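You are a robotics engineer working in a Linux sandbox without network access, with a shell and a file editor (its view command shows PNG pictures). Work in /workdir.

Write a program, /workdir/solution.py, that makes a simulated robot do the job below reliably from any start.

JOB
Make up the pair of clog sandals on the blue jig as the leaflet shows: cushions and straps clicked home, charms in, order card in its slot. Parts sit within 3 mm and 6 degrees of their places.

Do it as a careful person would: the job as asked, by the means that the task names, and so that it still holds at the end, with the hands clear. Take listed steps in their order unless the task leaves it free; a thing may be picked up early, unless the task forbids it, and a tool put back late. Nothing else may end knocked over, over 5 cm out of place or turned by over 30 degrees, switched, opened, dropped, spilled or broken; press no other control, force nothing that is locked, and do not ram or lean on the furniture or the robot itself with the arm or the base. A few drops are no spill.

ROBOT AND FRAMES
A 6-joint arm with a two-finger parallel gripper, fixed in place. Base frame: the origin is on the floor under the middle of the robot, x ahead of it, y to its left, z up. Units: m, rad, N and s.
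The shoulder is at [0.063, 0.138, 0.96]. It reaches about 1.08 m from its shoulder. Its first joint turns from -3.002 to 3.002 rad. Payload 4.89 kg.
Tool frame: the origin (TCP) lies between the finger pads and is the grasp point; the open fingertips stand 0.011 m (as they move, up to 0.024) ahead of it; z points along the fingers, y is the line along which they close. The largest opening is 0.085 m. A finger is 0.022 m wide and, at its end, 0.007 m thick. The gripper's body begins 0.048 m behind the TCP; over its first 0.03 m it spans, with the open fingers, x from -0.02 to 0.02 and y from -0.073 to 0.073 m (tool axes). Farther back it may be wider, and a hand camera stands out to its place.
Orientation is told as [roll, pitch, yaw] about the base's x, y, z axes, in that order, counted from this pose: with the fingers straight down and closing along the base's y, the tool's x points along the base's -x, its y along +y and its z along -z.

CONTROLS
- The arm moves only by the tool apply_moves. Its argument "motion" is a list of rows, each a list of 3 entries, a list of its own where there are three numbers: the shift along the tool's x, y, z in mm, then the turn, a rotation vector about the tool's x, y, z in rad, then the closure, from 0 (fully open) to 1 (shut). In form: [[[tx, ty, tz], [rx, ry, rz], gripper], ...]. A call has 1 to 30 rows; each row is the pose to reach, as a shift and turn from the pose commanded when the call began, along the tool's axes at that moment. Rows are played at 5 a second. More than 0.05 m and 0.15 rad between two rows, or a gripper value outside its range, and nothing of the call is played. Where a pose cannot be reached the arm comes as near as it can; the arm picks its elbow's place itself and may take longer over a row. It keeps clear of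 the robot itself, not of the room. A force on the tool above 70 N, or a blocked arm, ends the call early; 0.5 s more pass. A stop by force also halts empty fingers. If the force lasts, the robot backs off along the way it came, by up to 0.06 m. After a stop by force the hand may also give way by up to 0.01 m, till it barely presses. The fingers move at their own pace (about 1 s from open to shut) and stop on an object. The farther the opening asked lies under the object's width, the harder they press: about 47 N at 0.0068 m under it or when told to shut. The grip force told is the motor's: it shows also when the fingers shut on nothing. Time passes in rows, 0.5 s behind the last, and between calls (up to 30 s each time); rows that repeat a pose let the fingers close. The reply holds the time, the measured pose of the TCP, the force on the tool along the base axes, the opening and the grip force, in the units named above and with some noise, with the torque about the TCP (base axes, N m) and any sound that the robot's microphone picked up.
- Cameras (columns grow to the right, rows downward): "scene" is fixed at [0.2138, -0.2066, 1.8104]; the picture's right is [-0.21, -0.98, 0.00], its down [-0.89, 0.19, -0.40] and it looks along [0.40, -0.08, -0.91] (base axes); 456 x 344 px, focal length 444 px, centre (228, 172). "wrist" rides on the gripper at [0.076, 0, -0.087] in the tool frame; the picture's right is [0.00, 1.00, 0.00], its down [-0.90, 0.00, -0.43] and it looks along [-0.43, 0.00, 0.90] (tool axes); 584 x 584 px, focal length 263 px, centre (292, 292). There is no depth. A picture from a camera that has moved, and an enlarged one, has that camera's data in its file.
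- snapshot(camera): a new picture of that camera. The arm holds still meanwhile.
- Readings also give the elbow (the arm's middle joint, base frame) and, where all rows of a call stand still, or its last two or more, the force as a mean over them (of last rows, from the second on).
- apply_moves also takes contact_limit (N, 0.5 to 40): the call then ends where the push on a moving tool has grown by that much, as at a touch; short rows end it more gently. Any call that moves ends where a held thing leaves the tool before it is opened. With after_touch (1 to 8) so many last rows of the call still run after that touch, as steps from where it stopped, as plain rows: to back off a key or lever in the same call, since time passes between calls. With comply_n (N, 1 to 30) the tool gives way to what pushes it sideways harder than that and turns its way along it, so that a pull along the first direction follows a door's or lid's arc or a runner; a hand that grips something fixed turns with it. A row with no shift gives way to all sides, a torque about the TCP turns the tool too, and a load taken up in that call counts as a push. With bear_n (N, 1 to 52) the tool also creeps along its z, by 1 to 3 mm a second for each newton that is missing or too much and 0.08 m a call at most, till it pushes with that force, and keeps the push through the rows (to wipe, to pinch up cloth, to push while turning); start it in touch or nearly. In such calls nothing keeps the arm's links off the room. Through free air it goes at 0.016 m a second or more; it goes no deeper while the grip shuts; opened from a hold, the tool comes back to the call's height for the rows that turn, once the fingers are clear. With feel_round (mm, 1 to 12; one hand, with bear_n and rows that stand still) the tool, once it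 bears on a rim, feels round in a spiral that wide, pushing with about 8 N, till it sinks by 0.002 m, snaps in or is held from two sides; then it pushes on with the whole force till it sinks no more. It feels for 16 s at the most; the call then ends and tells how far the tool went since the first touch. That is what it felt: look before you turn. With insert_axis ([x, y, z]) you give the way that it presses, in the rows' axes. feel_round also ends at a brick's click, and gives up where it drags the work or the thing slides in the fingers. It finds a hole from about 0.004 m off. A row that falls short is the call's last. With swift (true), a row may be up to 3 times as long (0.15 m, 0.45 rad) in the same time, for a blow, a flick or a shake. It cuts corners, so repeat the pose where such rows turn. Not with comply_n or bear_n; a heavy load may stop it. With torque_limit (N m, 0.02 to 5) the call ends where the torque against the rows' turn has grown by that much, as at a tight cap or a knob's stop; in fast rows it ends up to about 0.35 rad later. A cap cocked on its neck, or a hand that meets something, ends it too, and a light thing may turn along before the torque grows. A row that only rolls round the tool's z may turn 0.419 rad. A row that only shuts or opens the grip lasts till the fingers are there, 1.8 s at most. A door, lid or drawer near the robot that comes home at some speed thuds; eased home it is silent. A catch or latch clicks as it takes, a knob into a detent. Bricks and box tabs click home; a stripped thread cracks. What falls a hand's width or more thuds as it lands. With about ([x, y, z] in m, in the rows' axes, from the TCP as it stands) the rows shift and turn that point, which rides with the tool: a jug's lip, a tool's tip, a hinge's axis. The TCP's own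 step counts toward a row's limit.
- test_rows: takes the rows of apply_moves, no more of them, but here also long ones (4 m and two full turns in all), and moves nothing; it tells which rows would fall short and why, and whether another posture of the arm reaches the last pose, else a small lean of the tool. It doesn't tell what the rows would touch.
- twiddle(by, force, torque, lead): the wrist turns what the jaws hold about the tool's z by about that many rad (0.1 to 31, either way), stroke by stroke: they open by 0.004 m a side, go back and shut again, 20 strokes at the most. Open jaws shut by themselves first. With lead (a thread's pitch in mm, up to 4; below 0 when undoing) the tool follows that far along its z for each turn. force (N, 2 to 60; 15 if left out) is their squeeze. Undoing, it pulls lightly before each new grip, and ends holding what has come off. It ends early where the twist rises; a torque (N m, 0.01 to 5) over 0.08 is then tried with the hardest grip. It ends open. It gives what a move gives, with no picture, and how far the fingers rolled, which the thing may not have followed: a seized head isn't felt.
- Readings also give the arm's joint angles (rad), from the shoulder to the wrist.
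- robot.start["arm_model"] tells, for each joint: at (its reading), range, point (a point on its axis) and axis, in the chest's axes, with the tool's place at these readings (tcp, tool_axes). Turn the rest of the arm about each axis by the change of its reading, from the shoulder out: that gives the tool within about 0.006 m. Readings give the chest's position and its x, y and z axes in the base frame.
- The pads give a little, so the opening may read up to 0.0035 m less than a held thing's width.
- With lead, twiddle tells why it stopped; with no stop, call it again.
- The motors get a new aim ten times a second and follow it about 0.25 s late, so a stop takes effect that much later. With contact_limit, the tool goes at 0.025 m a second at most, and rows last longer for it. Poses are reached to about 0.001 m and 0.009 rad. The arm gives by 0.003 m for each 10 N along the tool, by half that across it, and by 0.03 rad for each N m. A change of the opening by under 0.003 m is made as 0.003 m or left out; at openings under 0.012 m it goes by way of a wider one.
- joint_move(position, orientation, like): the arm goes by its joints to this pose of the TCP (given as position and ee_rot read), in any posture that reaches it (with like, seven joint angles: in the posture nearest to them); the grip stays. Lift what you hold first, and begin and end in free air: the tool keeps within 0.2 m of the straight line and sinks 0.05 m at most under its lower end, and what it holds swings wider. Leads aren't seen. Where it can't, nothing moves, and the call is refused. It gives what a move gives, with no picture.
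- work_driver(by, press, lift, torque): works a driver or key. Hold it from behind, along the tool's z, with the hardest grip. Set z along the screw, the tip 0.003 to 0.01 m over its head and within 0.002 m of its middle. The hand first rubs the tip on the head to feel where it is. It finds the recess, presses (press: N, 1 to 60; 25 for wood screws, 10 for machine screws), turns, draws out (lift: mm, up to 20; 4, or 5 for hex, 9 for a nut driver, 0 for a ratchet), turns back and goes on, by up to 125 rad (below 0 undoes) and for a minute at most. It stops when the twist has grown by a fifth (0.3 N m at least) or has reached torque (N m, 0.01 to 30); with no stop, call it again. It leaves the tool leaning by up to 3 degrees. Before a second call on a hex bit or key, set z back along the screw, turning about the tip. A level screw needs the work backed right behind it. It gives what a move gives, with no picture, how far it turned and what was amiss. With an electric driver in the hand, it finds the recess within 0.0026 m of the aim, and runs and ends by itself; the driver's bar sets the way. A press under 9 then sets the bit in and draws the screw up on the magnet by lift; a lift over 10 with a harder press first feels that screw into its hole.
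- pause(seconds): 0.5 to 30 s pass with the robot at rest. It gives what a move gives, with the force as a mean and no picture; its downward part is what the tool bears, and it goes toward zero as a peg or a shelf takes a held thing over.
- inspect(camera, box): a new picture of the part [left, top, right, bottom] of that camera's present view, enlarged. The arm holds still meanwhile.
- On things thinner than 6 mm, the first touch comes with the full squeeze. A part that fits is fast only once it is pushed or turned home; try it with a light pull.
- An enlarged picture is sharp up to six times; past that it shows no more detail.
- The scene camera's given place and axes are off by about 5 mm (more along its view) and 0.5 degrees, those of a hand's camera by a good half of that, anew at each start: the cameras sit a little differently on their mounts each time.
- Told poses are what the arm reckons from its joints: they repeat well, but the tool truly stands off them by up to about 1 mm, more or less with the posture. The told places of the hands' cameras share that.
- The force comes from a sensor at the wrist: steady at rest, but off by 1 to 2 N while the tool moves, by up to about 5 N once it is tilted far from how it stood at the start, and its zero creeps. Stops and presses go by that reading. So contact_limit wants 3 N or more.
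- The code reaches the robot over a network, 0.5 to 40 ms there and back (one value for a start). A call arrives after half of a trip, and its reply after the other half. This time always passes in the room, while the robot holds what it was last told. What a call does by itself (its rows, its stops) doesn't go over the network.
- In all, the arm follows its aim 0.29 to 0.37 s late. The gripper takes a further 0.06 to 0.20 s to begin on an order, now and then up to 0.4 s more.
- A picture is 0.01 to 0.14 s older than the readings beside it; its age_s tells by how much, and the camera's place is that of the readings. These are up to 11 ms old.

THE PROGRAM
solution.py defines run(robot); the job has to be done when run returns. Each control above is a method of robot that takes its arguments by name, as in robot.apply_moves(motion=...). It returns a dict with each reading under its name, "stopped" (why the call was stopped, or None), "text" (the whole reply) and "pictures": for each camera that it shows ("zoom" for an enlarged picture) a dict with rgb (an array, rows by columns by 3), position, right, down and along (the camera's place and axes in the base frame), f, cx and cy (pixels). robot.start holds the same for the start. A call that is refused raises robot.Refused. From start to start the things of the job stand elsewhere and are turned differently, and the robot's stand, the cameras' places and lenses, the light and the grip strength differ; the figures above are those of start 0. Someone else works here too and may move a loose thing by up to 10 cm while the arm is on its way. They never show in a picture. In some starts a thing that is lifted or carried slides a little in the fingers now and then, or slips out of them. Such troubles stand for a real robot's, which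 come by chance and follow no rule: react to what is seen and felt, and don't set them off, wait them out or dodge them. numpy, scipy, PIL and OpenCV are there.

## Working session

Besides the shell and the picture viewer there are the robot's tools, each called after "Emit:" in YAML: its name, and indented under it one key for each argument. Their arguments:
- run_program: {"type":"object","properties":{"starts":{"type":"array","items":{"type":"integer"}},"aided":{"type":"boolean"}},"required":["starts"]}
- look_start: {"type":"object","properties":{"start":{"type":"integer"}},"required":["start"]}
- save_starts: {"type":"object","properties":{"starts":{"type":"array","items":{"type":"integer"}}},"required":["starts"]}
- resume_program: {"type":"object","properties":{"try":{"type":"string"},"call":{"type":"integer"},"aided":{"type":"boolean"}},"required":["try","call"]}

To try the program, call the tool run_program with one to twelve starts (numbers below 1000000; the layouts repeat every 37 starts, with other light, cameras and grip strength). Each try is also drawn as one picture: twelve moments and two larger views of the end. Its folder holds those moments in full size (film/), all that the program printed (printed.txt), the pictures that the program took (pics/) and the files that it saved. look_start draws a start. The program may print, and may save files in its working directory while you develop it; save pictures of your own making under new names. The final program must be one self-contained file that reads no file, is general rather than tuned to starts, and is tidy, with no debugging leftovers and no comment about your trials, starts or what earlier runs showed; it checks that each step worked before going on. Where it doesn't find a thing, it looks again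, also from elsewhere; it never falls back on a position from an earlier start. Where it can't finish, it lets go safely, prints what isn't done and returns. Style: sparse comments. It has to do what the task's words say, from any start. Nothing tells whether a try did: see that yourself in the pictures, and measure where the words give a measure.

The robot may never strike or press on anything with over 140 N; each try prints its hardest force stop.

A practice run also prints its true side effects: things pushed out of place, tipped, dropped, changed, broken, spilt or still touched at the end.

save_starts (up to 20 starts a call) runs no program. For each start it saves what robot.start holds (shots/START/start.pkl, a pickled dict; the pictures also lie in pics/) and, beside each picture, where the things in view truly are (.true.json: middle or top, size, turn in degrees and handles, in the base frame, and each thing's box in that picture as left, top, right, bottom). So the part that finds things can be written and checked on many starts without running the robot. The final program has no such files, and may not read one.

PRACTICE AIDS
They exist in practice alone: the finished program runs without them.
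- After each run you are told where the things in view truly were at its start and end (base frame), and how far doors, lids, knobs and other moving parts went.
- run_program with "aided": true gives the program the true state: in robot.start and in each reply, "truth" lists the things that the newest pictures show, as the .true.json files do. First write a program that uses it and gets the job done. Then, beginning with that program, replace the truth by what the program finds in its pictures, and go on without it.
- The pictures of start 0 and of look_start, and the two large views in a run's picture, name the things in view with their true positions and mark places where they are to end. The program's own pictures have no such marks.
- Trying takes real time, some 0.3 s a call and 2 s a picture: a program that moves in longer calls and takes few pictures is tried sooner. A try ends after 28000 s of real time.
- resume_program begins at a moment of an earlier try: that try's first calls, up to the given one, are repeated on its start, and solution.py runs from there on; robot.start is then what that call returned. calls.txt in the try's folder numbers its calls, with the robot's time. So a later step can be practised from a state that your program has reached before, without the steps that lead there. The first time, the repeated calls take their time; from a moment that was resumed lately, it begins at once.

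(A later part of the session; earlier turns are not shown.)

```bash
cd /workdir; cat dev/job.py
```

```text
from bench import *
from contextlib import suppress

CHARM_TURNS = range(0, 360, 45)
STRAP_SEAT = 12.0


class Step:
    """One part to fit. Its seat is given on the part of an earlier step; it engages `entry` above the seat,
    may be let go `slack` above it, and may stand at any of the turns."""

    def __init__(self, name, kind, base, seat, entry, slack, turns=(0,), clicks=False):
        self.name, self.kind, self.base, self.seat = name, kind, base, pose(seat)
        self.entry, self.slack, self.turns, self.clicks = entry, slack, turns, clicks
        self.on_pins = base is not None and base.kind is TIP
        self.thing, self.above, self.turned = None, [], 0
        self.tries = self.misses = self.nudges = self.clicks_before = 0

    def stands_on(self, other):
        return self is other or (self.base is not None and self.base.stands_on(other))

    def place(self, turned=None):
        """A sole has some play on its pins, and is set straight along the jig."""
        T = self.base.thing.T @ self.seat
        if self.kind.large:
            T = pose(T[:3, 3], self.base.base.thing.T[:3, :3])
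        return T @ spin(EZ, self.turned if turned is None else turned)

    def stances(self):
        """How the part can stand in its seat: the card leans to one side of its slot."""
        return [self.place() @ spin(EY, lean) for lean in ((-4, 4, 0) if self.kind is CARD else (0,))]


def leaflet_steps():
    jig = Step('jig', JIG_KIND, None, (0, 0, 0), 0, 0)
    jig.thing, rounds = Thing(JIG_KIND, np.eye(4)), []
    for side, word, sole_kind in ((1, 'left', LEFT_SOLE), (-1, 'right', RIGHT_SOLE)):
        tip = Step(f'{word} heel tip', TIP, jig, (POCKET_X, side * POCKET_Y, JIG_TOP), 4, 1.5)
        heel = Step(f'{word} heel', HEEL, tip, (0, 0, 8), 37, 6)
        sole = Step(f'{word} sole', sole_kind, tip, (0, 0, 0), 21, 0)
        cushion = Step(f'{word} cushion', CUSHION, sole, (0, 0, 40), 5, 1.5, (0, 180), True)
        toe, instep = (Step(f'{word} {kind.name}', kind, sole, (x, -side * y, STRAP_SEAT), 10, 4, (0, 180), True)
                       for kind, (x, y, _) in ((TOE_STRAP, TOE_SLOTS), (INSTEP_STRAP, INSTEP_SLOTS)))
        daisies = [Step(f'{word} daisy {n}', DAISY, toe, (0, y, 31.4), 8, 4, CHARM_TURNS) for n, y in ((1, 13.5), (2, -13.5))]
        stud = Step(f'{word} stud', STUD, instep, (0, 0, 41.4), 8, 4, CHARM_TURNS)
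        tip.above, heel.above, sole.above = [heel], [sole], [cushion]
        rounds.append([[tip], [heel], [sole], [cushion], [toe], [instep], daisies, [stud]])
    card = Step('order card', CARD, jig, (CARD_X, 0, 16.5), 12.5, 4)
    return [step for left, right in zip(*rounds) for step in left + right] + [card]


def misplacement(kind, A, B):
    """How far a part's middle lies from where it should, and by how many degrees it is turned."""
    turned = angle(A[:3, 2], B[:3, 2]) if kind.small else np.degrees(np.linalg.norm(offset(A, B)[3:]))
    return np.linalg.norm(apply(A, kind.middle) - apply(B, kind.middle)), turned


class Job(Bench):
    def __init__(self, robot):
        super().__init__(robot)
        self.steps = leaflet_steps()
        self.jig = self.steps[0].base
        self.held = self.source = self.focus = None
        STATE['job'] = self  #dbg

    def plan(self, thing, step=None):
        """A grip that takes the part to the step's seat, or else to a better place on the board."""
        kind, space = thing.kind, self.space
        seats = [step.place(turned) for turned in step.turns] if step else []
        costs, gaps = pick_costs(space, kind, thing.T)
        plan = best_place(space, kind, costs, gaps, seats, step.slack) if step else None

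        def whole_cost(first):
            second = step and best_place(space, kind, *pick_costs(space, kind, first.place), seats, step.slack)
            return first.cost + (second.cost if second else 10 + 1.5 * self.dice.random())

        for places in self.stages(kind, thing.T) if plan is None and np.isfinite(costs).any() else ():
            plan = min(filter(None, (best_place(space, kind, costs, gaps, [place], 1.0, True) for place in places)), key=whole_cost, default=None)
            if plan:
                break
        if plan:  #dbg
            log('plan', 'staged' if plan.staged else 'direct', 'cost', plan.cost, 'w', plan.width, 'gap', plan.gap, 'short', plan.short, 'slants', slant(thing.T @ plan.grip), slant(plan.place @ plan.grip), 'place', plan.place)  #dbg
        return plan

    def pick(self, thing, plan):
        hand, scene, kind = self.hand, self.scene, thing.kind
        opened = opening_for(plan.width, plan.gap)
        self.map_room()
        self.travel(backed(thing.T @ plan.grip, BACK_OFF), opened)
        view, others = scene.weigh(hand.look(thing.points(), 8)), scene.neighbours(kind, thing.T)
        T = refine(kind.shape, thing.T, [view], (2.5, 1.5, 1), np.array([0.8, 0.8, 0.3, 0.01, 0.01, 0.03]), others=others).T
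        score = scene.judge(kind, T, [view], scene.fixed[2:] + others)
        keep('hover', [view], [Thing(kind, T, score)])  #dbg
        log('hover', score, offset(thing.T, T)[:3], offset(thing.T, T)[3:] * 57.3)  #dbg
        if score < 0.4:
            hand.arm.shunned.append(thing.T @ plan.grip)
            raise Trouble(f'the {kind.name} has moved')
        thing.T = T
        stopped = hand.play(hand.line(T @ plan.grip, 5) + [T @ plan.grip], contact_limit=6)
        if stopped and np.linalg.norm(offset(hand.T, T @ plan.grip)[:3]) < 2:
            stopped = hand.move(pose(0.8 * EZ) @ hand.aim)
        if stopped:
            hand.arm.shunned.append(T @ plan.grip)
        else:
            hand.grip(max(plan.width - (5 if kind is CUSHION else 9), 0))
        log('gripped', hand.width, 'of', plan.width, 'force', hand.reply['grasp_force'], hand.force, stopped, offset(T @ plan.grip, hand.T)[:3])  #dbg
        if stopped or not hand.holds() or not -4 < hand.width - plan.width < 3:
            hand.grip(opened)
            hand.move(backed(hand.aim, BACK_OFF), 10)
            raise Trouble(f'the fingers did not get hold of the {kind.name}')
        self.held, self.source = Thing(kind, inv(hand.T) @ T), T
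        self.held.T[1, 3] = inv(plan.grip)[1, 3]
        scene.loose.remove(thing)
        self.map_room()
        check(hand.move(pose((45 if kind is HEEL else 25) * EZ) @ hand.aim, 8))

    def see_held(self):
        """Put right the held part's pose in the tool's frame."""
        hand, held, kind = self.hand, self.held, self.held.kind
        if not hand.holds():
            raise Trouble(f'the {kind.name} has slipped out')
        view = self.scene.weigh(hand.look(apply(hand.T, held.points()), 10))
        local, pivot, shape = view.seen_from(view.tool), (finger_reach(hand.width) - 10) * EZ, kind.shape
        if kind is CUSHION:
            across = np.abs(held.T[1, :2])
            shape = cushion_shape(1 + (hand.width / (across @ [50.4, 41.8]) - 1) * (1.2 * across - 0.2) * across.max())
        lever = np.linalg.norm(held.T[:3, 3] - pivot)

        def fit(T, shift, tilt):
            spread = np.array([shift, 0.3 + 0.02 * lever, shift, 0.02, tilt, 0.02])
            return refine(shape, T, [local], (2.5, 1.5, 1, 0.6), spread, 400)

        def gain(other):
            """A slide along the line of sight hardly shows, so it needs more proof."""
            along = abs((other.T - held.T)[:3, 3] @ unit(held.T[:3, 3] - local.T[:3, 3]))
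            return other.score - 0.04 - 0.015 * min(along, 5)

        best = fit(held.T, 0.8, 0.03)
        first = best.score  #dbg
        if best.score < 0.85:
            slid = [fit(T, 1.5, 0.05) for T in slips(shape, held.T, local, pivot)]
            best = max((other for other in slid if gain(other) > best.score), key=gain, default=best)
        if kind is CARD:
            best.T = slid_card(best.T, local)
        log('in hand', first, best.score, offset(held.T, best.T)[:3], offset(held.T, best.T)[3:] * 57.3)  #dbg
        keep('in hand', [view], [Thing(kind, view.tool @ best.T, best.score)])  #dbg
        held.T, held.score = best.T, best.score

    def carry(self, place, height):
        """Bring the held part to that height over a place, however it has slid in the fingers."""
        hand = self.hand
        for _ in range(3):
            above = pose(height * EZ) @ place
            T = above @ inv(self.held.T)
            if not hand.arm.links(T, 1)[0]:
                raise Trouble(f'the {self.held.kind.name} is held too awkwardly')
            if np.linalg.norm(offset(hand.aim, T)[:2]) > 30 or np.linalg.norm(offset(hand.aim, T)[3:]) > 0.5:
                self.travel(self.raised(T, T[2, 3] + 30), load=apply(self.held.T, self.held.kind.dust))
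            check(hand.play(hand.line(T, 5) + [T], contact_limit=10))
            hand.aim = hand.T
            self.see_held()
            shift, turned = misplacement(self.held.kind, hand.T @ self.held.T, above)
            if shift < 4 and turned < 4:
                break

    def refit(self, thing, views, hiding=(), doubt=1.0):
        """Fit a part that stands level at a known height. Returns how well it shows."""
        others = self.scene.neighbours(thing.kind, thing.T) + list(hiding)
        spread = np.array([doubt, doubt, 0.01, 1e-4, 1e-4, doubt / thing.kind.size])
        fit = refine(thing.kind.shape, thing.T, views, (2.5 * doubt, 1.5, 1, 0.6), spread, 600, others)
        log('refit', thing.kind.name, fit.score, fit.seen, offset(thing.T, fit.T)[:2], offset(thing.T, fit.T)[5] * 57.3, '->', fit.T[:2, 3], rotvec(fit.T)[2] * 57.3)  #dbg
        keep('refit', views, [Thing(thing.kind, fit.T, fit.score)])  #dbg
        if fit.score > 0.45:
            thing.T = fit.T
        return fit.score

    def trace(self, step, view):
        """Find the jig or a sole anew. If it has moved, so has all that stands on it."""
        thing, before = step.thing, step.thing.T
        moves = [spin(EZ, a) for a in range(-6, 7, 2)] if step.base else map(pose, lattice(range(-8, 9, 4), range(-8, 9, 4), [0]))
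        others, spread = self.scene.neighbours(thing.kind, before), np.array([3, 3, 0.01, 1e-4, 1e-4, 0.03])
        fits = (refine(thing.kind.shape, before @ move, [view], (4, 2.5, 1.5, 1), spread, 400, others) for move in moves)
        fit = max(fits, key=lambda fit: fit.score)
        moved = np.linalg.norm(apply(fit.T, thing.kind.shape.vertices) - thing.points(), axis=1).max()
        log('trace', step.name, fit.score, fit.seen, 'moved', moved, '->', fit.T[:2, 3], rotvec(fit.T)[2] * 57.3)  #dbg
        keep('trace', [view], [Thing(thing.kind, fit.T, fit.score)])  #dbg
        if fit.score > 0.55 and moved > 1.3:
            for other in [self.jig] + self.steps:
                if other.thing and other.stands_on(step):
                    other.thing.T = fit.T @ inv(before) @ other.thing.T
            self.scene.set_fitted(self.scene.fitted)

    def straighten(self, step):
        """Turn a sole back in line by closing the fingers on its waist."""
        hand, grips, opened = self.hand, grips_of(step.kind), FULL_OPEN - 8
        poses = pose(step.thing.T[:3, 3], self.jig.thing.T[:3, :3]) @ grips.poses
        cost = grips.costs + slant(poses) / 15 + np.abs(hand.arm.roll(poses)) / 10
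        cost[self.space.clearance(poses, opened, opened) < 4] = np.inf
        if np.isfinite(cost.min()):
            self.travel(backed(poses[cost.argmin()], BACK_OFF), opened)
            stopped = hand.move(poses[cost.argmin()], 5, contact_limit=5) or hand.grip(grips.widths[0] - 5)
            log('straightened', stopped, hand.width, hand.force)  #dbg
            hand.grip(opened)
            check(hand.move(backed(hand.aim, BACK_OFF), 10))

    def see_work(self):
        """The jig lies loose and the soles have play on it: see where they stand now, and keep the soles in line."""
        soles = [step for step in self.steps if step.kind.large and step.thing]
        for _ in range(3):
            view = self.gaze(apply(self.jig.thing.T, 20 * EZ), 175, 330, (10, 20, 0), must=130)
            for step in [self.jig] + soles:
                self.trace(step, view)
            self.map_room()
            askew = [step for step in soles if angle(step.thing.T[:3, 0], self.jig.thing.T[:3, 0]) > 1.2 and step.nudges < 6]
            if not askew:
                break
            askew[0].nudges += 1
            self.straighten(askew[0])

    def see_seat(self, step):
        if not step.kind.large:
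            around = apply(step.place(), level(circle(step.kind.size / 2 + 12, n=8), step.entry * (step.kind is not HEEL)))
            views = [self.hand.look(around)]
            if step.base.kind is JIG_KIND:
                views.append(self.hand.look(step.base.thing.points(), 5))
            self.refit(step.base.thing, views, [(step.kind.shape, views[0].tool @ self.held.T)])

    def lower(self, step):
        """Bring the held part down into its seat; after a miss, feel round for it or aim a little aside. Returns whether it went in."""
        hand = self.hand
        aside = np.r_[self.dice.normal(0, 0.7, 2), 0] * (step.on_pins and step.misses > 1)
        seated = pose(aside) @ step.place() @ inv(self.held.T)
        short = max(0, 1.2 - self.space.clearance(seated[None], hand.width, opening_for(hand.width, 3), leeway=1)[0])
        if short > step.slack + 1.5:
            raise Trouble(f'the {step.kind.name} is held too awkwardly')
        near = pose((step.entry + 2.5) * EZ) @ seated
        if hand.move(pose(3 * EZ) @ near, 5, contact_limit=5) or hand.land(near, self.held.T[:3, 3]):
            return False
        rest = max(short, float(step.clicks))
        goal = pose((short - 1 if short > 1 else -4) * EZ) @ seated

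        def is_in():
            log('   lowered', offset(seated, hand.T)[:3], 'short', short, hand.force, (hand.reply['stopped'] or '')[:60])  #dbg
            return hand.holds() and hand.T[2, 3] - seated[2, 3] < rest + min(2.5, (step.entry - 2 - rest) / 2)

        for limit in (5, 6 if step.kind is CARD or step.on_pins else 12):
            hand.move(pose((goal[2, 3] - hand.aim[2, 3]) * EZ) @ hand.aim, 1 if step.kind is CARD else 2, contact_limit=limit)
            if is_in():
                return True
        if step.kind is CUSHION:
            return hand.holds()
        if step.misses and not step.on_pins and hand.holds():
            hand.play([hand.aim] * 3, bear_n=9, feel_round=3, insert_axis=(-hand.aim[2, :3]).tolist())
            log('   felt', hand.reply['stopped'])  #dbg
            return is_in()
        return False

    def let_go(self, back):
        hand = self.hand
        hand.grip(opening_for(hand.width, 3.5))
        self.held = None
        check(hand.move(back @ hand.aim, 10))

    def insert(self, step, plan):
        hand, kind = self.hand, step.kind
        step.turned += np.degrees(rotvec(inv(step.place()) @ plan.place)[2])
        for attempt in range(7 if kind is CARD else 4):
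            self.carry(step.place(), step.entry + (14 if attempt else 22))
            self.see_seat(step)
            if self.lower(step):
                break
            step.misses += 1
            check(hand.move(pose(8 * EZ) @ hand.aim, 4))
        else:
            raise Trouble(f'the {kind.name} does not go in')
        thing = Thing(kind, step.place())
        self.scene.loose.append(thing)
        self.let_go(pose(40 * EZ))
        self.confirm(step, thing)

    def fingertips_on(self, point):
        """Upright poses, all the way round, with the shut fingertips on that point."""
        return np.array([self.hand.arm.with_roll(point + finger_reach(0) * EZ, -EZ, roll) for roll in np.radians(range(-150, 151, 15))])

    def press(self, thing, force, spot=(0, 0)):
        """Press on a part's top with the shut fingertips, up to that force or till it clicks."""
        hand, clicks = self.hand, self.hand.clicks
        top = apply(thing.T, [*spot, thing.kind.shape.vertices[:, 2].max()])
        poses = self.fingertips_on(top + 8 * EZ)
        self.map_room(thing)
        cost = np.abs(hand.arm.roll(poses) - hand.arm.roll(hand.aim)) + 10 * np.maximum(14 - self.space.clearance(poses, 0, 0), 0)
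        self.map_room()
        self.travel(pose(15 * EZ) @ poses[cost.argmin()], 0)
        check(hand.move(poses[cost.argmin()], 8))
        zero = hand.force
        hand.move(pose(-14 * EZ) @ hand.aim, 2, contact_limit=4)
        log('   touch', hand.T[2, 3] - finger_reach(0) - top[2])  #dbg
        for _ in range(16):
            push = hand.force - zero
            if hand.clicks > clicks or push[2] > force or hand.T[2, 3] < top[2] + finger_reach(0) - 7:
                break
            # The arm yields slantwise; giving way to the sideways force keeps the jig from being dragged.
            if hand.play([pose(np.r_[0.35 * push[:2], -3]) @ hand.aim]):
                break
            log('   press', hand.T[:3, 3] - top - finger_reach(0) * EZ, hand.force - zero, hand.clicks - clicks)  #dbg
        check(hand.move(pose((35 + hand.T[2, 3] - hand.aim[2, 3]) * EZ) @ hand.aim, 8))

    def sits(self, step, thing):
        """Whether the part is seen at its place; a doubt is settled from several sides."""
        kind, place = thing.kind, step.place()
        thing.T = place
        score = self.refit(thing, [self.hand.look(thing.points(), 8)])
        shift, turned = misplacement(kind, thing.T, place)
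        if score > 0.65 and shift < 1.4 + kind.large and turned < 3:
            return True
        views, others = self.close_ups(thing), self.scene.neighbours(kind, thing.T)
        fits = (refine(kind.shape, T, views, reaches, np.array([3, 3, 3, 0.1, 0.1, 0.1]), 300, self.scene.fixed[2:] + others)
                for T in step.stances() for reaches in ((5, 3, 2, 1.2, 0.8), (2, 1.2, 0.8)))
        fit = max(fits, key=lambda fit: fit.score)
        thing.T = fit.T
        if not kind.large:
            self.refit(step.base.thing, views, doubt=1.5)
        shift, turned = misplacement(kind, thing.T, step.place())
        keep('sits', views, [Thing(kind, fit.T, fit.score)])  #dbg
        log('sits?', fit.score, shift, turned, offset(step.place(), fit.T)[:3])  #dbg
        upright = kind.small or kind is CARD or step.clicks or angle(fit.T[:3, 2], EZ) < 2
        if fit.score > 0.55 and shift < (3.3 if kind is CARD else 2.8 if kind.large else 2.3) and turned < 5.5 + (kind is CARD) and upright:
            thing.T = pose(np.r_[fit.T[:2, 3], place[2, 3]], tipped(fit.T[:3, :3], EZ))
            return True
        return False

    def confirm(self, step, thing):
        """See that the part sits, press it home where it needs that, and count it as fitted."""
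        hand, kind, clicks = self.hand, step.kind, step.clicks_before
        self.focus = thing.middle
        if not self.sits(step, thing) and not (step.clicks and hand.clicks > clicks):
            lean = offset(step.place(), thing.T)
            if kind is CARD or np.linalg.norm(lean[:2]) > 2 or not 0 < lean[2] < step.entry - 1.5:
                raise Trouble(f'the {kind.name} does not sit in its place')
            self.press(thing, 8)
            if not self.sits(step, thing):
                raise Trouble(f'the {kind.name} does not sit in its place')
        if step.clicks:
            ends = [(12, 0), (-12, 0)] if kind is CUSHION else [(0, 17), (0, -17)]
            for spot in [(0, 0)] + ends:
                if hand.clicks == clicks:
                    self.press(thing, 55, spot)
            if hand.clicks == clicks:
                raise Trouble(f'the {kind.name} does not click')
        self.scene.loose.remove(thing)
        step.thing = thing
        self.scene.set_fitted(self.scene.fitted + [thing])
        self.map_room()
        if kind is HEEL:
            self.refit(step.base.thing, [hand.look(step.base.thing.points(), 8)])

    def recheck(self, steps):
        """Look again at those of the fitted parts that nothing holds down; one that is out of place counts as loose again."""
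        for step in steps[::-1]:
            thing = step.thing
            if thing and not step.clicks and not any(other.thing for other in step.above):
                self.gaze(thing.middle, thing.kind.size / 2 + 8, 330 if thing.kind.large else 170, (25, 35, 15))
                if not any(self.sits(step, thing) for _ in range(2)):
                    log('UNDONE', step.name)  #dbg
                    step.thing = None
                    self.scene.set_fitted([other for other in self.scene.fitted if other is not thing])
                    self.scene.loose.append(thing)
                    self.map_room()

    def set_down(self, place):
        hand, kind = self.hand, self.held.kind
        self.carry(place, 25)
        down = place @ inv(self.held.T)
        hand.move(pose(-3 * EZ) @ down, 2, contact_limit=3.5)
        log('set down', offset(down, hand.T)[:3])  #dbg
        thing = Thing(kind, hand.T @ self.held.T)
        self.scene.loose.append(thing)
        self.focus = thing.middle
        self.let_go(pose(25 * EZ) if abs(thing.T[2, 2]) > 0.9 else pose(-BACK_OFF * hand.aim[:3, 2]))
        self.map_room()

    def drag(self, thing):
        """Draw a part out of a corner with the shut fingertips."""
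        hand, kind, ways = self.hand, thing.kind, []
        self.map_room(thing)
        points = apply(thing.T, kind.dust)
        top = np.r_[points[points[:, 2] > points[:, 2].max() - 1, :2].mean(0), points[:, 2].max()]
        poses = self.fingertips_on(top)
        for shift in level(circle(26, n=16), 0):
            path = [pose(k * shift) for k in (0, 0.25, 0.5, 0.75, 1)]
            rise = max((height_at(self.space.heights, apply(P, points)) - points[:, 2]).max() for P in path[1:])
            room = np.min([self.space.clearance(P @ poses, 0, 0) for P in path], 0)
            if room.max() > 2:
                handy = pick_costs(self.space, kind, path[-1] @ thing.T)[0].min()
                ways.append((min(handy, 6) + max(rise - 1.5, 0) + self.dice.random(), shift, poses[room.argmax()]))
        self.map_room()
        if not ways:
            raise Trouble(f'the {kind.name} cannot be taken')
        _, shift, T = min(ways, key=lambda way: way[0])
        self.travel(pose(20 * EZ) @ T, 0)
        hand.move(pose(-5 * EZ) @ T, 2, contact_limit=3)
        log('drag', shift, 'touch', offset(T, hand.T)[:3])  #dbg
        hand.move(pose(-1.5 * EZ) @ hand.aim)
        hand.move(pose(shift) @ hand.aim, 3, contact_limit=10)
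        log('   dragged', offset(T, hand.T)[:3], hand.force)  #dbg
        check(hand.move(pose(30 * EZ) @ hand.aim, 8))
        self.look_round(top)

    def clear_round(self, thing):
        """Move aside a loose part that keeps the fingers from this one."""
        near = [other for other in self.scene.loose if other is not thing and other.kind is not CARD
                and np.linalg.norm(other.middle - thing.middle) < (other.kind.size + thing.kind.size) / 2 + 70]
        near.sort(key=lambda other: np.linalg.norm(other.points() - thing.middle, axis=1).min())
        for blockers in [[other] for other in near] + [near]:
            self.map_room(thing, *blockers)
            if blockers and self.plan(thing):
                for other in blockers:
                    self.focus = other.middle
                    self.examine(other)
                    self.map_room(other)
                    plan = self.plan(other)
                    if plan:
                        self.pick(other, plan)
                        return self.set_down(plan.place)
        self.drag(thing)

    def attempt(self, step):
        self.scene.seats = [(step.kind, T) for T in step.stances()]
        things = [thing for thing in self.scene.loose if thing.kind is step.kind]
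        if not things:
            self.focus = None
            return self.seek()
        things.sort(key=lambda thing: np.linalg.norm(thing.middle - step.place()[:3, 3]))
        for thing in things:
            self.focus = thing.middle
            self.examine(thing)
            if self.scene.at_seat(thing.kind, thing.T) and not thing.doubted:
                thing.doubted = True
                step.turned += thing.kind.small * np.degrees(rotvec(inv(step.place()) @ thing.T)[2])
                return self.confirm(step, thing)
            self.map_room(thing)
            plan = self.plan(thing, step)
            if plan:
                self.pick(thing, plan)
                return self.set_down(plan.place) if plan.staged else self.insert(step, plan)
        self.hand.arm.shunned.clear()
        if step.kind is CARD:
            raise Trouble('the card cannot be taken by its faces')
        self.clear_round(things[0])

    def put_back(self):
        """Set the held part down where it lay, or where else its hold allows."""
        hand, held = self.hand, self.held
        hand.move(pose(30 * EZ) @ hand.aim, 6)
        self.map_room()
        places = np.array([self.source] + [place for group in self.stages(held.kind, self.source) for place in group])
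        room = self.space.clearance(places @ inv(held.T), hand.width, opening_for(hand.width, 3.5), leeway=0.5)
        self.set_down(places[np.minimum(room, -2).argmax()])

    def recover(self):
        """Empty the hand, and see afresh how things lie where the trouble was."""
        hand = self.hand
        hand.rest(1.0)
        spot = apply(hand.T, self.held.middle) if self.held else self.focus
        if self.held and hand.holds():
            self.put_back()
        elif self.held:
            self.focus, self.held = spot, None
        hand.move(pose(25 * EZ) @ hand.aim, 10)
        self.map_room()
        if self.focus is not None:
            self.look_round(self.focus)
            if np.linalg.norm(spot - self.focus) > 110:
                self.look_round(spot)
            self.recheck([step for step in self.steps if step.thing and np.linalg.norm((step.thing.middle - spot)[:2]) < 80])
            self.seek(spot)

    def undone(self):
        return [step for step in self.steps if step.thing is None]

    def assemble(self):
        troubled, checked = False, False
        while self.undone() or not checked:
            step = (self.undone() or self.steps[-1:])[0]
            if step.tries == 0:
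                step.clicks_before = self.hand.clicks
            step.tries += 1
            if step.tries > 30:
                raise Trouble(f'the {step.name} could not be fitted')
            try:
                if troubled:
                    self.recover()
                    troubled = False
                elif step.thing:
                    self.see_work()
                    self.recheck(self.steps)
                    checked = True
                else:
                    log('==', step.name, step.tries)  #dbg
                    checked = False
                    self.see_work()
                    self.attempt(step)
            except Trouble as trouble:
                log('TROUBLE', trouble)  #dbg
                troubled = True

    def withdraw(self):
        """Leave the hand empty and clear of the work."""
        hand = self.hand
        if self.held and hand.holds():
            with suppress(Trouble):
                self.put_back()
        if self.held and hand.holds():
            hand.move(pose((TABLE - hand.aim[2, 3]) * EZ) @ hand.aim, 4, contact_limit=4)
            hand.grip(opening_for(hand.width, 3.5))
        hand.move(pose(30 * EZ) @ hand.aim, 10)
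        if self.space:
            self.travel(HOME, FULL_OPEN)


def run(robot):
    job = Job(robot)
    try:
        job.get_bearings()
        job.survey(NEAR_SIDES)
        job.seek()
        job.assemble()
    except Exception as trouble:
        print('Stopped:', trouble)
        import traceback; traceback.print_exc(file=sys.stdout)  #dbg
    with suppress(Trouble):
        job.withdraw()
    names = ', '.join(step.name for step in job.undone())
    print(f'Not done: {names}' if names else 'The sandals are made up.')
```

```bash
cd /workdir; cat dev/bench.py dev/survey.py
```

```text
from survey import *

HOME = pose([0, 0, 260], DOWNWARD)
NEAR_SIDES = [(x, side * y) for side in (1, -1) for x, y in ((-90, 240), (-90, 410), (120, 410), (120, 240))[::side]]
ELSEWHERE = [(100, 0), (-110, 0), (-80, -560), (150, -560), (300, -360), (300, 360)]


class Bench:
    """Gets about over the bench and keeps track of what lies on it."""

    def __init__(self, robot):
        self.hand, self.scene, self.space = Hand(robot), Scene(), None
        self.dice = np.random.default_rng(0)

    def map_room(self, *without):
        self.space = Space(self.scene, self.hand.arm, [thing for thing in self.scene.loose if thing not in without])

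    def raised(self, T, height):
        """The nearest pose in reach at that height or above."""
        T = pose(np.r_[T[:2, 3], max(T[2, 3], height)], T[:3, :3])
        ways = [unit((goal - T[:3, 3]) * [1, 1, 0]) for goal in (self.hand.arm.shoulder, HOME[:3, 3])]
        poses = np.array([pose(distance * way) @ T for distance in range(0, 121, 8) for way in ways])
        return poses[self.hand.arm.links(poses, 0.8)[0].argmax()]

    def route(self, A, B, widths, load):
        hand = self.hand
        for height in range(60, 421, 20):
            up, over = self.raised(A, height), self.raised(B, height)
            middle = hand.sweep(up, over)
            if self.space.path_clear([up] + middle, widths, load, 8):
                rise = hand.line(up, start=A) if np.linalg.norm(offset(A, up)) > 1 else []
                fall = hand.line(B, start=over) if np.linalg.norm(offset(B, over)) > 1 else []
                return rise + middle + fall
        return None

    def travel(self, T, width=None, load=None):
        """Go to T through free air."""
        hand = self.hand
        widths = (hand.width, hand.width if width is None else width)
        path = self.route(hand.aim, T, widths, load)
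        if path is None:
            home = hand.arm.with_roll(HOME[:3, 3], -EZ, hand.arm.roll(hand.aim) / 2 + hand.arm.roll(T) / 2)
            legs = self.route(hand.aim, home, widths, load), self.route(home, T, widths, load)
            if None in legs:
                raise Trouble('there is no free way')
            path = legs[0] + legs[1]
        check(hand.play(path + [T], width))
        hand.aim = hand.T

    def gaze(self, point, radius, distance, slants, earlier=(), must=None, hidden_by=None):
        """A picture of that spot from a free place, as far round as may be from the earlier ones."""
        hand, poses, sights = self.hand, [], []
        for off in np.radians(slants):
            for around in np.radians(np.arange(0, 360, 30) if off else [0]):
                axis = turn(EZ * around) @ EY
                sight = turn(axis * off) @ -EZ
                for share in (0.35, 0.7, 1.0) if off else (0,):
                    for yaw in np.radians(np.arange(0, 360, 30)):
                        R = turn(axis * off * share) @ turn(EZ * yaw) @ DOWNWARD
                        poses.append(pose(point - distance * sight - R @ hand.mount[:3, 3], R))
                        sights.append((*sight, off))
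        poses, sights = np.array(poses), np.array(sights)
        q = np.einsum('ni,nij->nj', sights[:, :3], (poses @ hand.mount)[:, :3, :3])
        across, down = np.degrees(np.arctan2(q[:, 0], q[:, 2])), np.degrees(np.arctan2(q[:, 1], q[:, 2]))
        half = np.degrees(np.arctan((must or radius) / distance))
        cost = np.abs(down + 17) / 40 + np.abs(across) / 40 + np.abs(sights[:, 3] - np.radians(slants[0])) * 5
        cost += 0.5 * np.max([down + half - 8, half - down - 47, np.abs(across) + half - 47, 0 * down], 0)
        cost += np.abs(hand.arm.roll(poses) - hand.arm.roll(hand.aim)) / 3
        cost += np.linalg.norm(poses[:, :3, 3] - hand.aim[:3, 3], axis=1) / 600
        for view in earlier:
            apart = np.degrees(np.arccos(np.clip(sights[:, :3] @ unit(point - view.T[:3, 3]), -1, 1)))
            cost += np.maximum(65 - apart, 0) / 12
        if hidden_by is not None:
            rays = point - sights[:, None, :3] * np.arange(3, 120, 3)[:, None]
            cost += 3 * (rays[..., 2] < height_at(hidden_by, rays)).any(1)
        cost[self.space.clearance(poses, 0, FULL_OPEN, 20) <= 20] = np.inf
        if np.isinf(cost.min()):
            raise Trouble('there is no place to look from')
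        self.travel(poses[cost.argmin()], FULL_OPEN)
        return self.scene.weigh(hand.look(point + np.r_[level(circle(radius, n=8), 0), [EZ * min(radius, 45)]], 3))

    def get_bearings(self):
        """Find the jig, the camera's true mount and the leaflet; the jig gives the work frame."""
        hand, scene = self.hand, self.scene
        for enough in (0.85, 0.8, 0.7):
            jig = find_jig(hand)
            if jig is not None:
                hand.set_frame(jig)
                jig, quality = calibrate(hand)
                hand.set_frame(jig)
                log('jig', inv(hand.base), quality, 'mount', inv(MOUNT) @ hand.mount)  #dbg
                if quality > enough:
                    break
        else:
            raise Trouble('the jig was not found')
        for y in (0, 60, -60):
            T = pose([0, y, 300], turn(-EY * 0.8) @ DOWNWARD)
            check(hand.play(hand.sweep(hand.aim, T) + [T]))
            leaflet = find_leaflet(hand.look())
            if leaflet is not None:
                scene.fix(LEAFLET, leaflet)
                break
        else:
            raise Trouble('the leaflet was not found')
        T = pose([76, 0, 290], DOWNWARD)
        check(hand.play(hand.sweep(hand.aim, T) + [T]))
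        scene.learn_light([hand.look()])
        self.map_room()

    def survey(self, spots):
        views = [self.gaze(np.array([x, y, 0.0]), 200, 390, (0, 10, 20, 30, 40), must=150) for x, y in spots]
        self.scene.review(views)
        self.map_room()
        keep('survey', views, self.scene.loose)  #dbg
        log('missing', [(k.name, self.scene.missing(k)) for k in KINDS if self.scene.missing(k)], 'least', min([(round(t.score, 2), t.kind.name) for t in self.scene.loose] or [0]))  #dbg

    def look_round(self, point, radius=140):
        views = []
        for _ in range(2):
            views.append(self.gaze(np.r_[point[:2], 0], radius + 40, 2.7 * radius, (15, 25, 35), views, radius))
        self.scene.review(views)
        self.map_room()
        keep('round', views, self.scene.loose)  #dbg
        log('missing', [(k.name, self.scene.missing(k)) for k in KINDS if self.scene.missing(k)])  #dbg

    def seek(self, *spots):
        """Look for what is missing: round these spots, all over the bench and closely on the jig, each time from other places."""
        def astray(points):
            return np.array(points)[..., :2] + self.dice.uniform(-25, 25, 2)

        looks = [(self.look_round, astray(spot), 75) for spot in spots] + [(self.survey, astray(ELSEWHERE)), (self.survey, astray(NEAR_SIDES))]
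        for look, *where in looks + [(self.look_round, astray([x, 0]), 90) for x in (70, -70)]:
            if any(map(self.scene.missing, KINDS)):
                look(*where)

    def close_ups(self, thing):
        kind, views = thing.kind, []
        self.map_room(thing)
        hidden_by = self.space.heights
        self.map_room()
        distance, slants = (330, (20, 30, 40)) if kind.large else (165, (45, 35, 25, 12)) if kind.small else (195, (33, 43, 23, 10))
        for _ in range(3 if kind.small else 2):
            radius = kind.size / 2 + (15 if kind.large else 28)
            views.append(self.gaze(thing.middle, radius, distance, slants, views, kind.size / 2, hidden_by))
        return views

    def examine(self, thing):
        """Look closely at a loose part and put its pose right."""
        scene, kind = self.scene, thing.kind
        views = self.close_ups(thing)
        scene.loose.remove(thing)
        seats = [T for other, T in scene.seats + CARD_RACKS if other is kind and np.linalg.norm(apply(T, kind.middle) - thing.middle) < kind.size / 3]
        found = max((scene.settle(kind, T, views) for T in [thing.T] + seats), key=lambda t: t.score)
        if kind.small or found.score < SURE:
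            for view in views[:2]:
                other = scene.identify(kind, view, view.project(thing.middle), 8 * view.scale(thing.middle), views)
                found = max(found, other, key=lambda t: t.score)
        if found.score < SURE - 0.05:
            found = max(scene.either_way(found, views), scene.tumbled(kind, thing.middle, views), key=lambda t: t.score)
        keep('examine', views, [found])  #dbg
        log('examined', kind.name, found.score, found.T, 'tilt', angle(found.T[:3, 2], EZ), 'moved', found.middle - thing.middle)  #dbg
        if found.score < 0.5:
            scene.phantoms.append(thing)
            raise Trouble(f'the {kind.name} is not where it was seen')
        thing.T, thing.score = found.T, found.score
        scene.loose.append(thing)

    def free_spots(self, kind):
        """Up to three roomy places on the board, the nearer the better."""
        heights, shoulder, spots = self.space.heights, self.hand.arm.shoulder, []
        flat = cv2.distanceTransform(np.uint8(np.abs(heights) < 0.5), cv2.DIST_L2, 3)
        free = cv2.distanceTransform(np.uint8(heights < 0.5), cv2.DIST_L2, 3)
        x, y = np.indices(heights.shape) + MAP_CORNER[:, None, None]
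        score = np.minimum(np.minimum(free, 75), flat + 67 - kind.size / 2) - 0.03 * np.hypot(x - shoulder[0], y - shoulder[1])
        score[flat < min(kind.size / 2, 60) + 5] = -np.inf
        while len(spots) < 3 and np.isfinite(score.max()):
            i = np.unravel_index(score.argmax(), score.shape)
            spots.append(np.array([x[i], y[i], 0]))
            score[np.hypot(x - x[i], y - y[i]) < 90] = -np.inf
        return spots

    def stages(self, kind, T):
        """Ways to set a part down on the board, grouped by stance, the handiest stance first."""
        tilt, spots = angle(T[:3, 2], EZ), self.free_spots(kind)
        if kind.small:
            ups = np.array(charm_ups(45, 82, tilt)[:3 if tilt > 120 else 2 if tilt > 60 else 1])
            ups = ups @ turn(EZ * np.arctan2(T[2, 1], T[2, 0])).T
        else:
            ups = [EZ] + [EX, -EX] * int(tilt > 150) + [R[2] for R in kind.stances(T[:3, :3]) if R[2, 2] < 0.9]
        for up in ups:
            places = []
            for spot in spots:
                for yaw in range(0, 360, 30):
                    R = turn(EZ * np.radians(yaw)) @ tipped(np.eye(3), up)
                    place = self.scene.rest(kind, pose(spot - R @ kind.middle, R))
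                    if np.abs(height_at(self.space.roomy, apply(place, kind.dust))).max() < 0.5:
                        places.append(place)
            yield places
from plan import *
from scipy.optimize import least_squares


def blue_patches(view):
    """Outlines of the bluest patches in a picture, whatever the colour of the light."""
    rgb = cv2.GaussianBlur(view.rgb.astype(np.float32), (0, 0), 1.2) + 4
    cast = np.where((rgb.mean(2) < 170) & (rgb.mean(2) > 25), np.log(rgb[..., 2] / rgb[..., 0]), -9)
    patches = []
    for drop in (0.2, 0.3, 0.12):
        mask = cv2.morphologyEx(np.uint8(cast > np.percentile(cast, 99) - drop), cv2.MORPH_OPEN, np.ones((5, 5)))
        outlines = cv2.findContours(mask, cv2.RETR_EXTERNAL, cv2.CHAIN_APPROX_NONE)[0]
        patches += [c[:, 0].astype(float) for c in sorted(outlines, key=cv2.contourArea, reverse=True)[:2] if len(c) > 60]
    return patches


def jig_in(view):
    """The jig's pose if the whole of it shows in this picture; its height follows from its size."""
    for outline in blue_patches(view):
        eye = view.T[:3, 3]
        flat = view.on_plane(outline, eye[2] - 400)[:, :2].astype(np.float32)
        centre, size, turned = cv2.minAreaRect(flat)
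        if not view.contains(outline).all() or abs(max(size) / min(size) - 1.25) > 0.08:
            continue
        if cv2.contourArea(cv2.convexHull(flat)) < 0.93 * size[0] * size[1]:
            continue
        top = eye + (np.r_[centre, eye[2] - 400] - eye) * np.sqrt(300 * 240 / (size[0] * size[1]))
        yaw = turned + (90 if size[1] > size[0] else 0)
        fits = [refine(JIG, pose(top - JIG_TOP * EZ) @ spin(EZ, yaw + flip), [view], (8, 5, 3, 2), FLAT)
                for flip in (0, 180)]
        best = max(fits, key=lambda fit: fit.score)
        if best.score > 0.6:
            return best.T
    return None


def find_jig(hand):
    shoulder, scene = hand.arm.shoulder, hand.robot.start['pictures']['scene']
    scene = View(scene, picture_pose(scene))
    aims = [scene.on_plane(outline, shoulder[2] - 200).mean(0) for outline in blue_patches(scene)[:2]]
    aims = [aim for aim in aims if 300 < np.linalg.norm(aim - shoulder) < 1000]
    aims += [shoulder + turn(EZ * a) @ [600, 0, 0] for a in (-0.5, 0, -1, 0.5, -1.5, 1)]
    for aim in aims:
        for _ in range(2):
            above = hand.arm.with_roll(np.r_[aim[:2], shoulder[2] + 130], -EZ, 0.0)
            raised = pose(np.r_[hand.aim[:2, 3], above[2, 3]], hand.aim[:3, :3])
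            hand.play(hand.line(raised) + hand.sweep(raised, above) + [above])
            view = hand.look()
            T = jig_in(view)
            if T is not None:
                return T
            patches = blue_patches(view)
            if not patches:
                break
            aim = view.on_plane(patches[0], shoulder[2] - 200).mean(0)
            if not 300 < np.linalg.norm(aim - shoulder) < 900:
                break
    return None


def calibrate(hand):
    """Find the camera's true mount from the fingertips and from several views of the jig, and the jig with it.
    Returns the jig and how well all fits."""
    marks, views = np.array([[20, -75, 15], [20, 75, 15], [150, -75, 15], [150, 75, 15]]), []
    for x, y, z, yaw in ((20, 0, 150, 0), (60, 130, 130, 0), (60, -130, 130, 0), (170, 0, 190, 0),
                         (60, 0, 130, 80), (60, 0, 130, -80)):
        T = pose([x, y, z], turn(EZ * np.radians(yaw)) @ DOWNWARD)
        hand.play(hand.sweep(hand.aim, T) + [T])
        views.append(hand.look(marks, 8))
        if len(views) == 1:
            pads = pads_shape(FULL_OPEN)
            fingers = hand.look(apply(hand.T, pads.vertices), 6)
            fingers.blockers = fingers.blockers[1:]
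    hand.told_error = np.mean([view.told_error for view in views], 0)
    tools = [nudge(view.tool, -hand.told_error) for view in [fingers] + views]
    for view, tool in zip([fingers] + views, tools):
        view.blockers = [(shape, tool) for shape, _ in view.blockers]
    shapes = [pads] + [JIG] * len(views)

    def arrange(x):
        for view, tool in zip([fingers] + views, tools):
            view.T = tool @ MOUNT @ pose(x[:3], turn(x[3:6] / 100))
        return [tools[0]] + [pose(x[6:9], turn(EZ * x[9] / 100))] * len(views)

    def misfit(x):
        out = []
        for i, (view, T, (points, targets, normal, weight)) in enumerate(zip([fingers] + views, arrange(x), matches)):
            error = ((view.project(apply(T, points)) - targets) * normal).sum(1)
            out.append(error * np.sqrt(weight) * (1.0 if i == 0 else 0.5))
        return np.concatenate(out + [x * 0.1])

    x = np.zeros(10)
    x[:3] = camera_shift(pads, arrange(x)[0], fingers)
    for reach in (None, 6, 4, 3, 3):
        matches = []
        for view, shape, T in zip([fingers] + views, shapes, arrange(x)):
            shift = slide(shape, T, view, 40) if reach is None and shape is JIG else 0.0
            points, *rest = match_edges(shape, T, view, reach or 8, shift, 500)
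            matches.append((apply(inv(T), points), *rest))
        x = least_squares(misfit, x, loss='soft_l1' if reach is None else 'cauchy', f_scale=0.5).x
    hand.mount = MOUNT @ pose(x[:3], turn(x[3:6] / 100))
    grip, jig = arrange(x)[:2]
    return jig, min(agreement(pads, grip, [fingers])[0], agreement(JIG, jig, views)[0] + 0.25)
```

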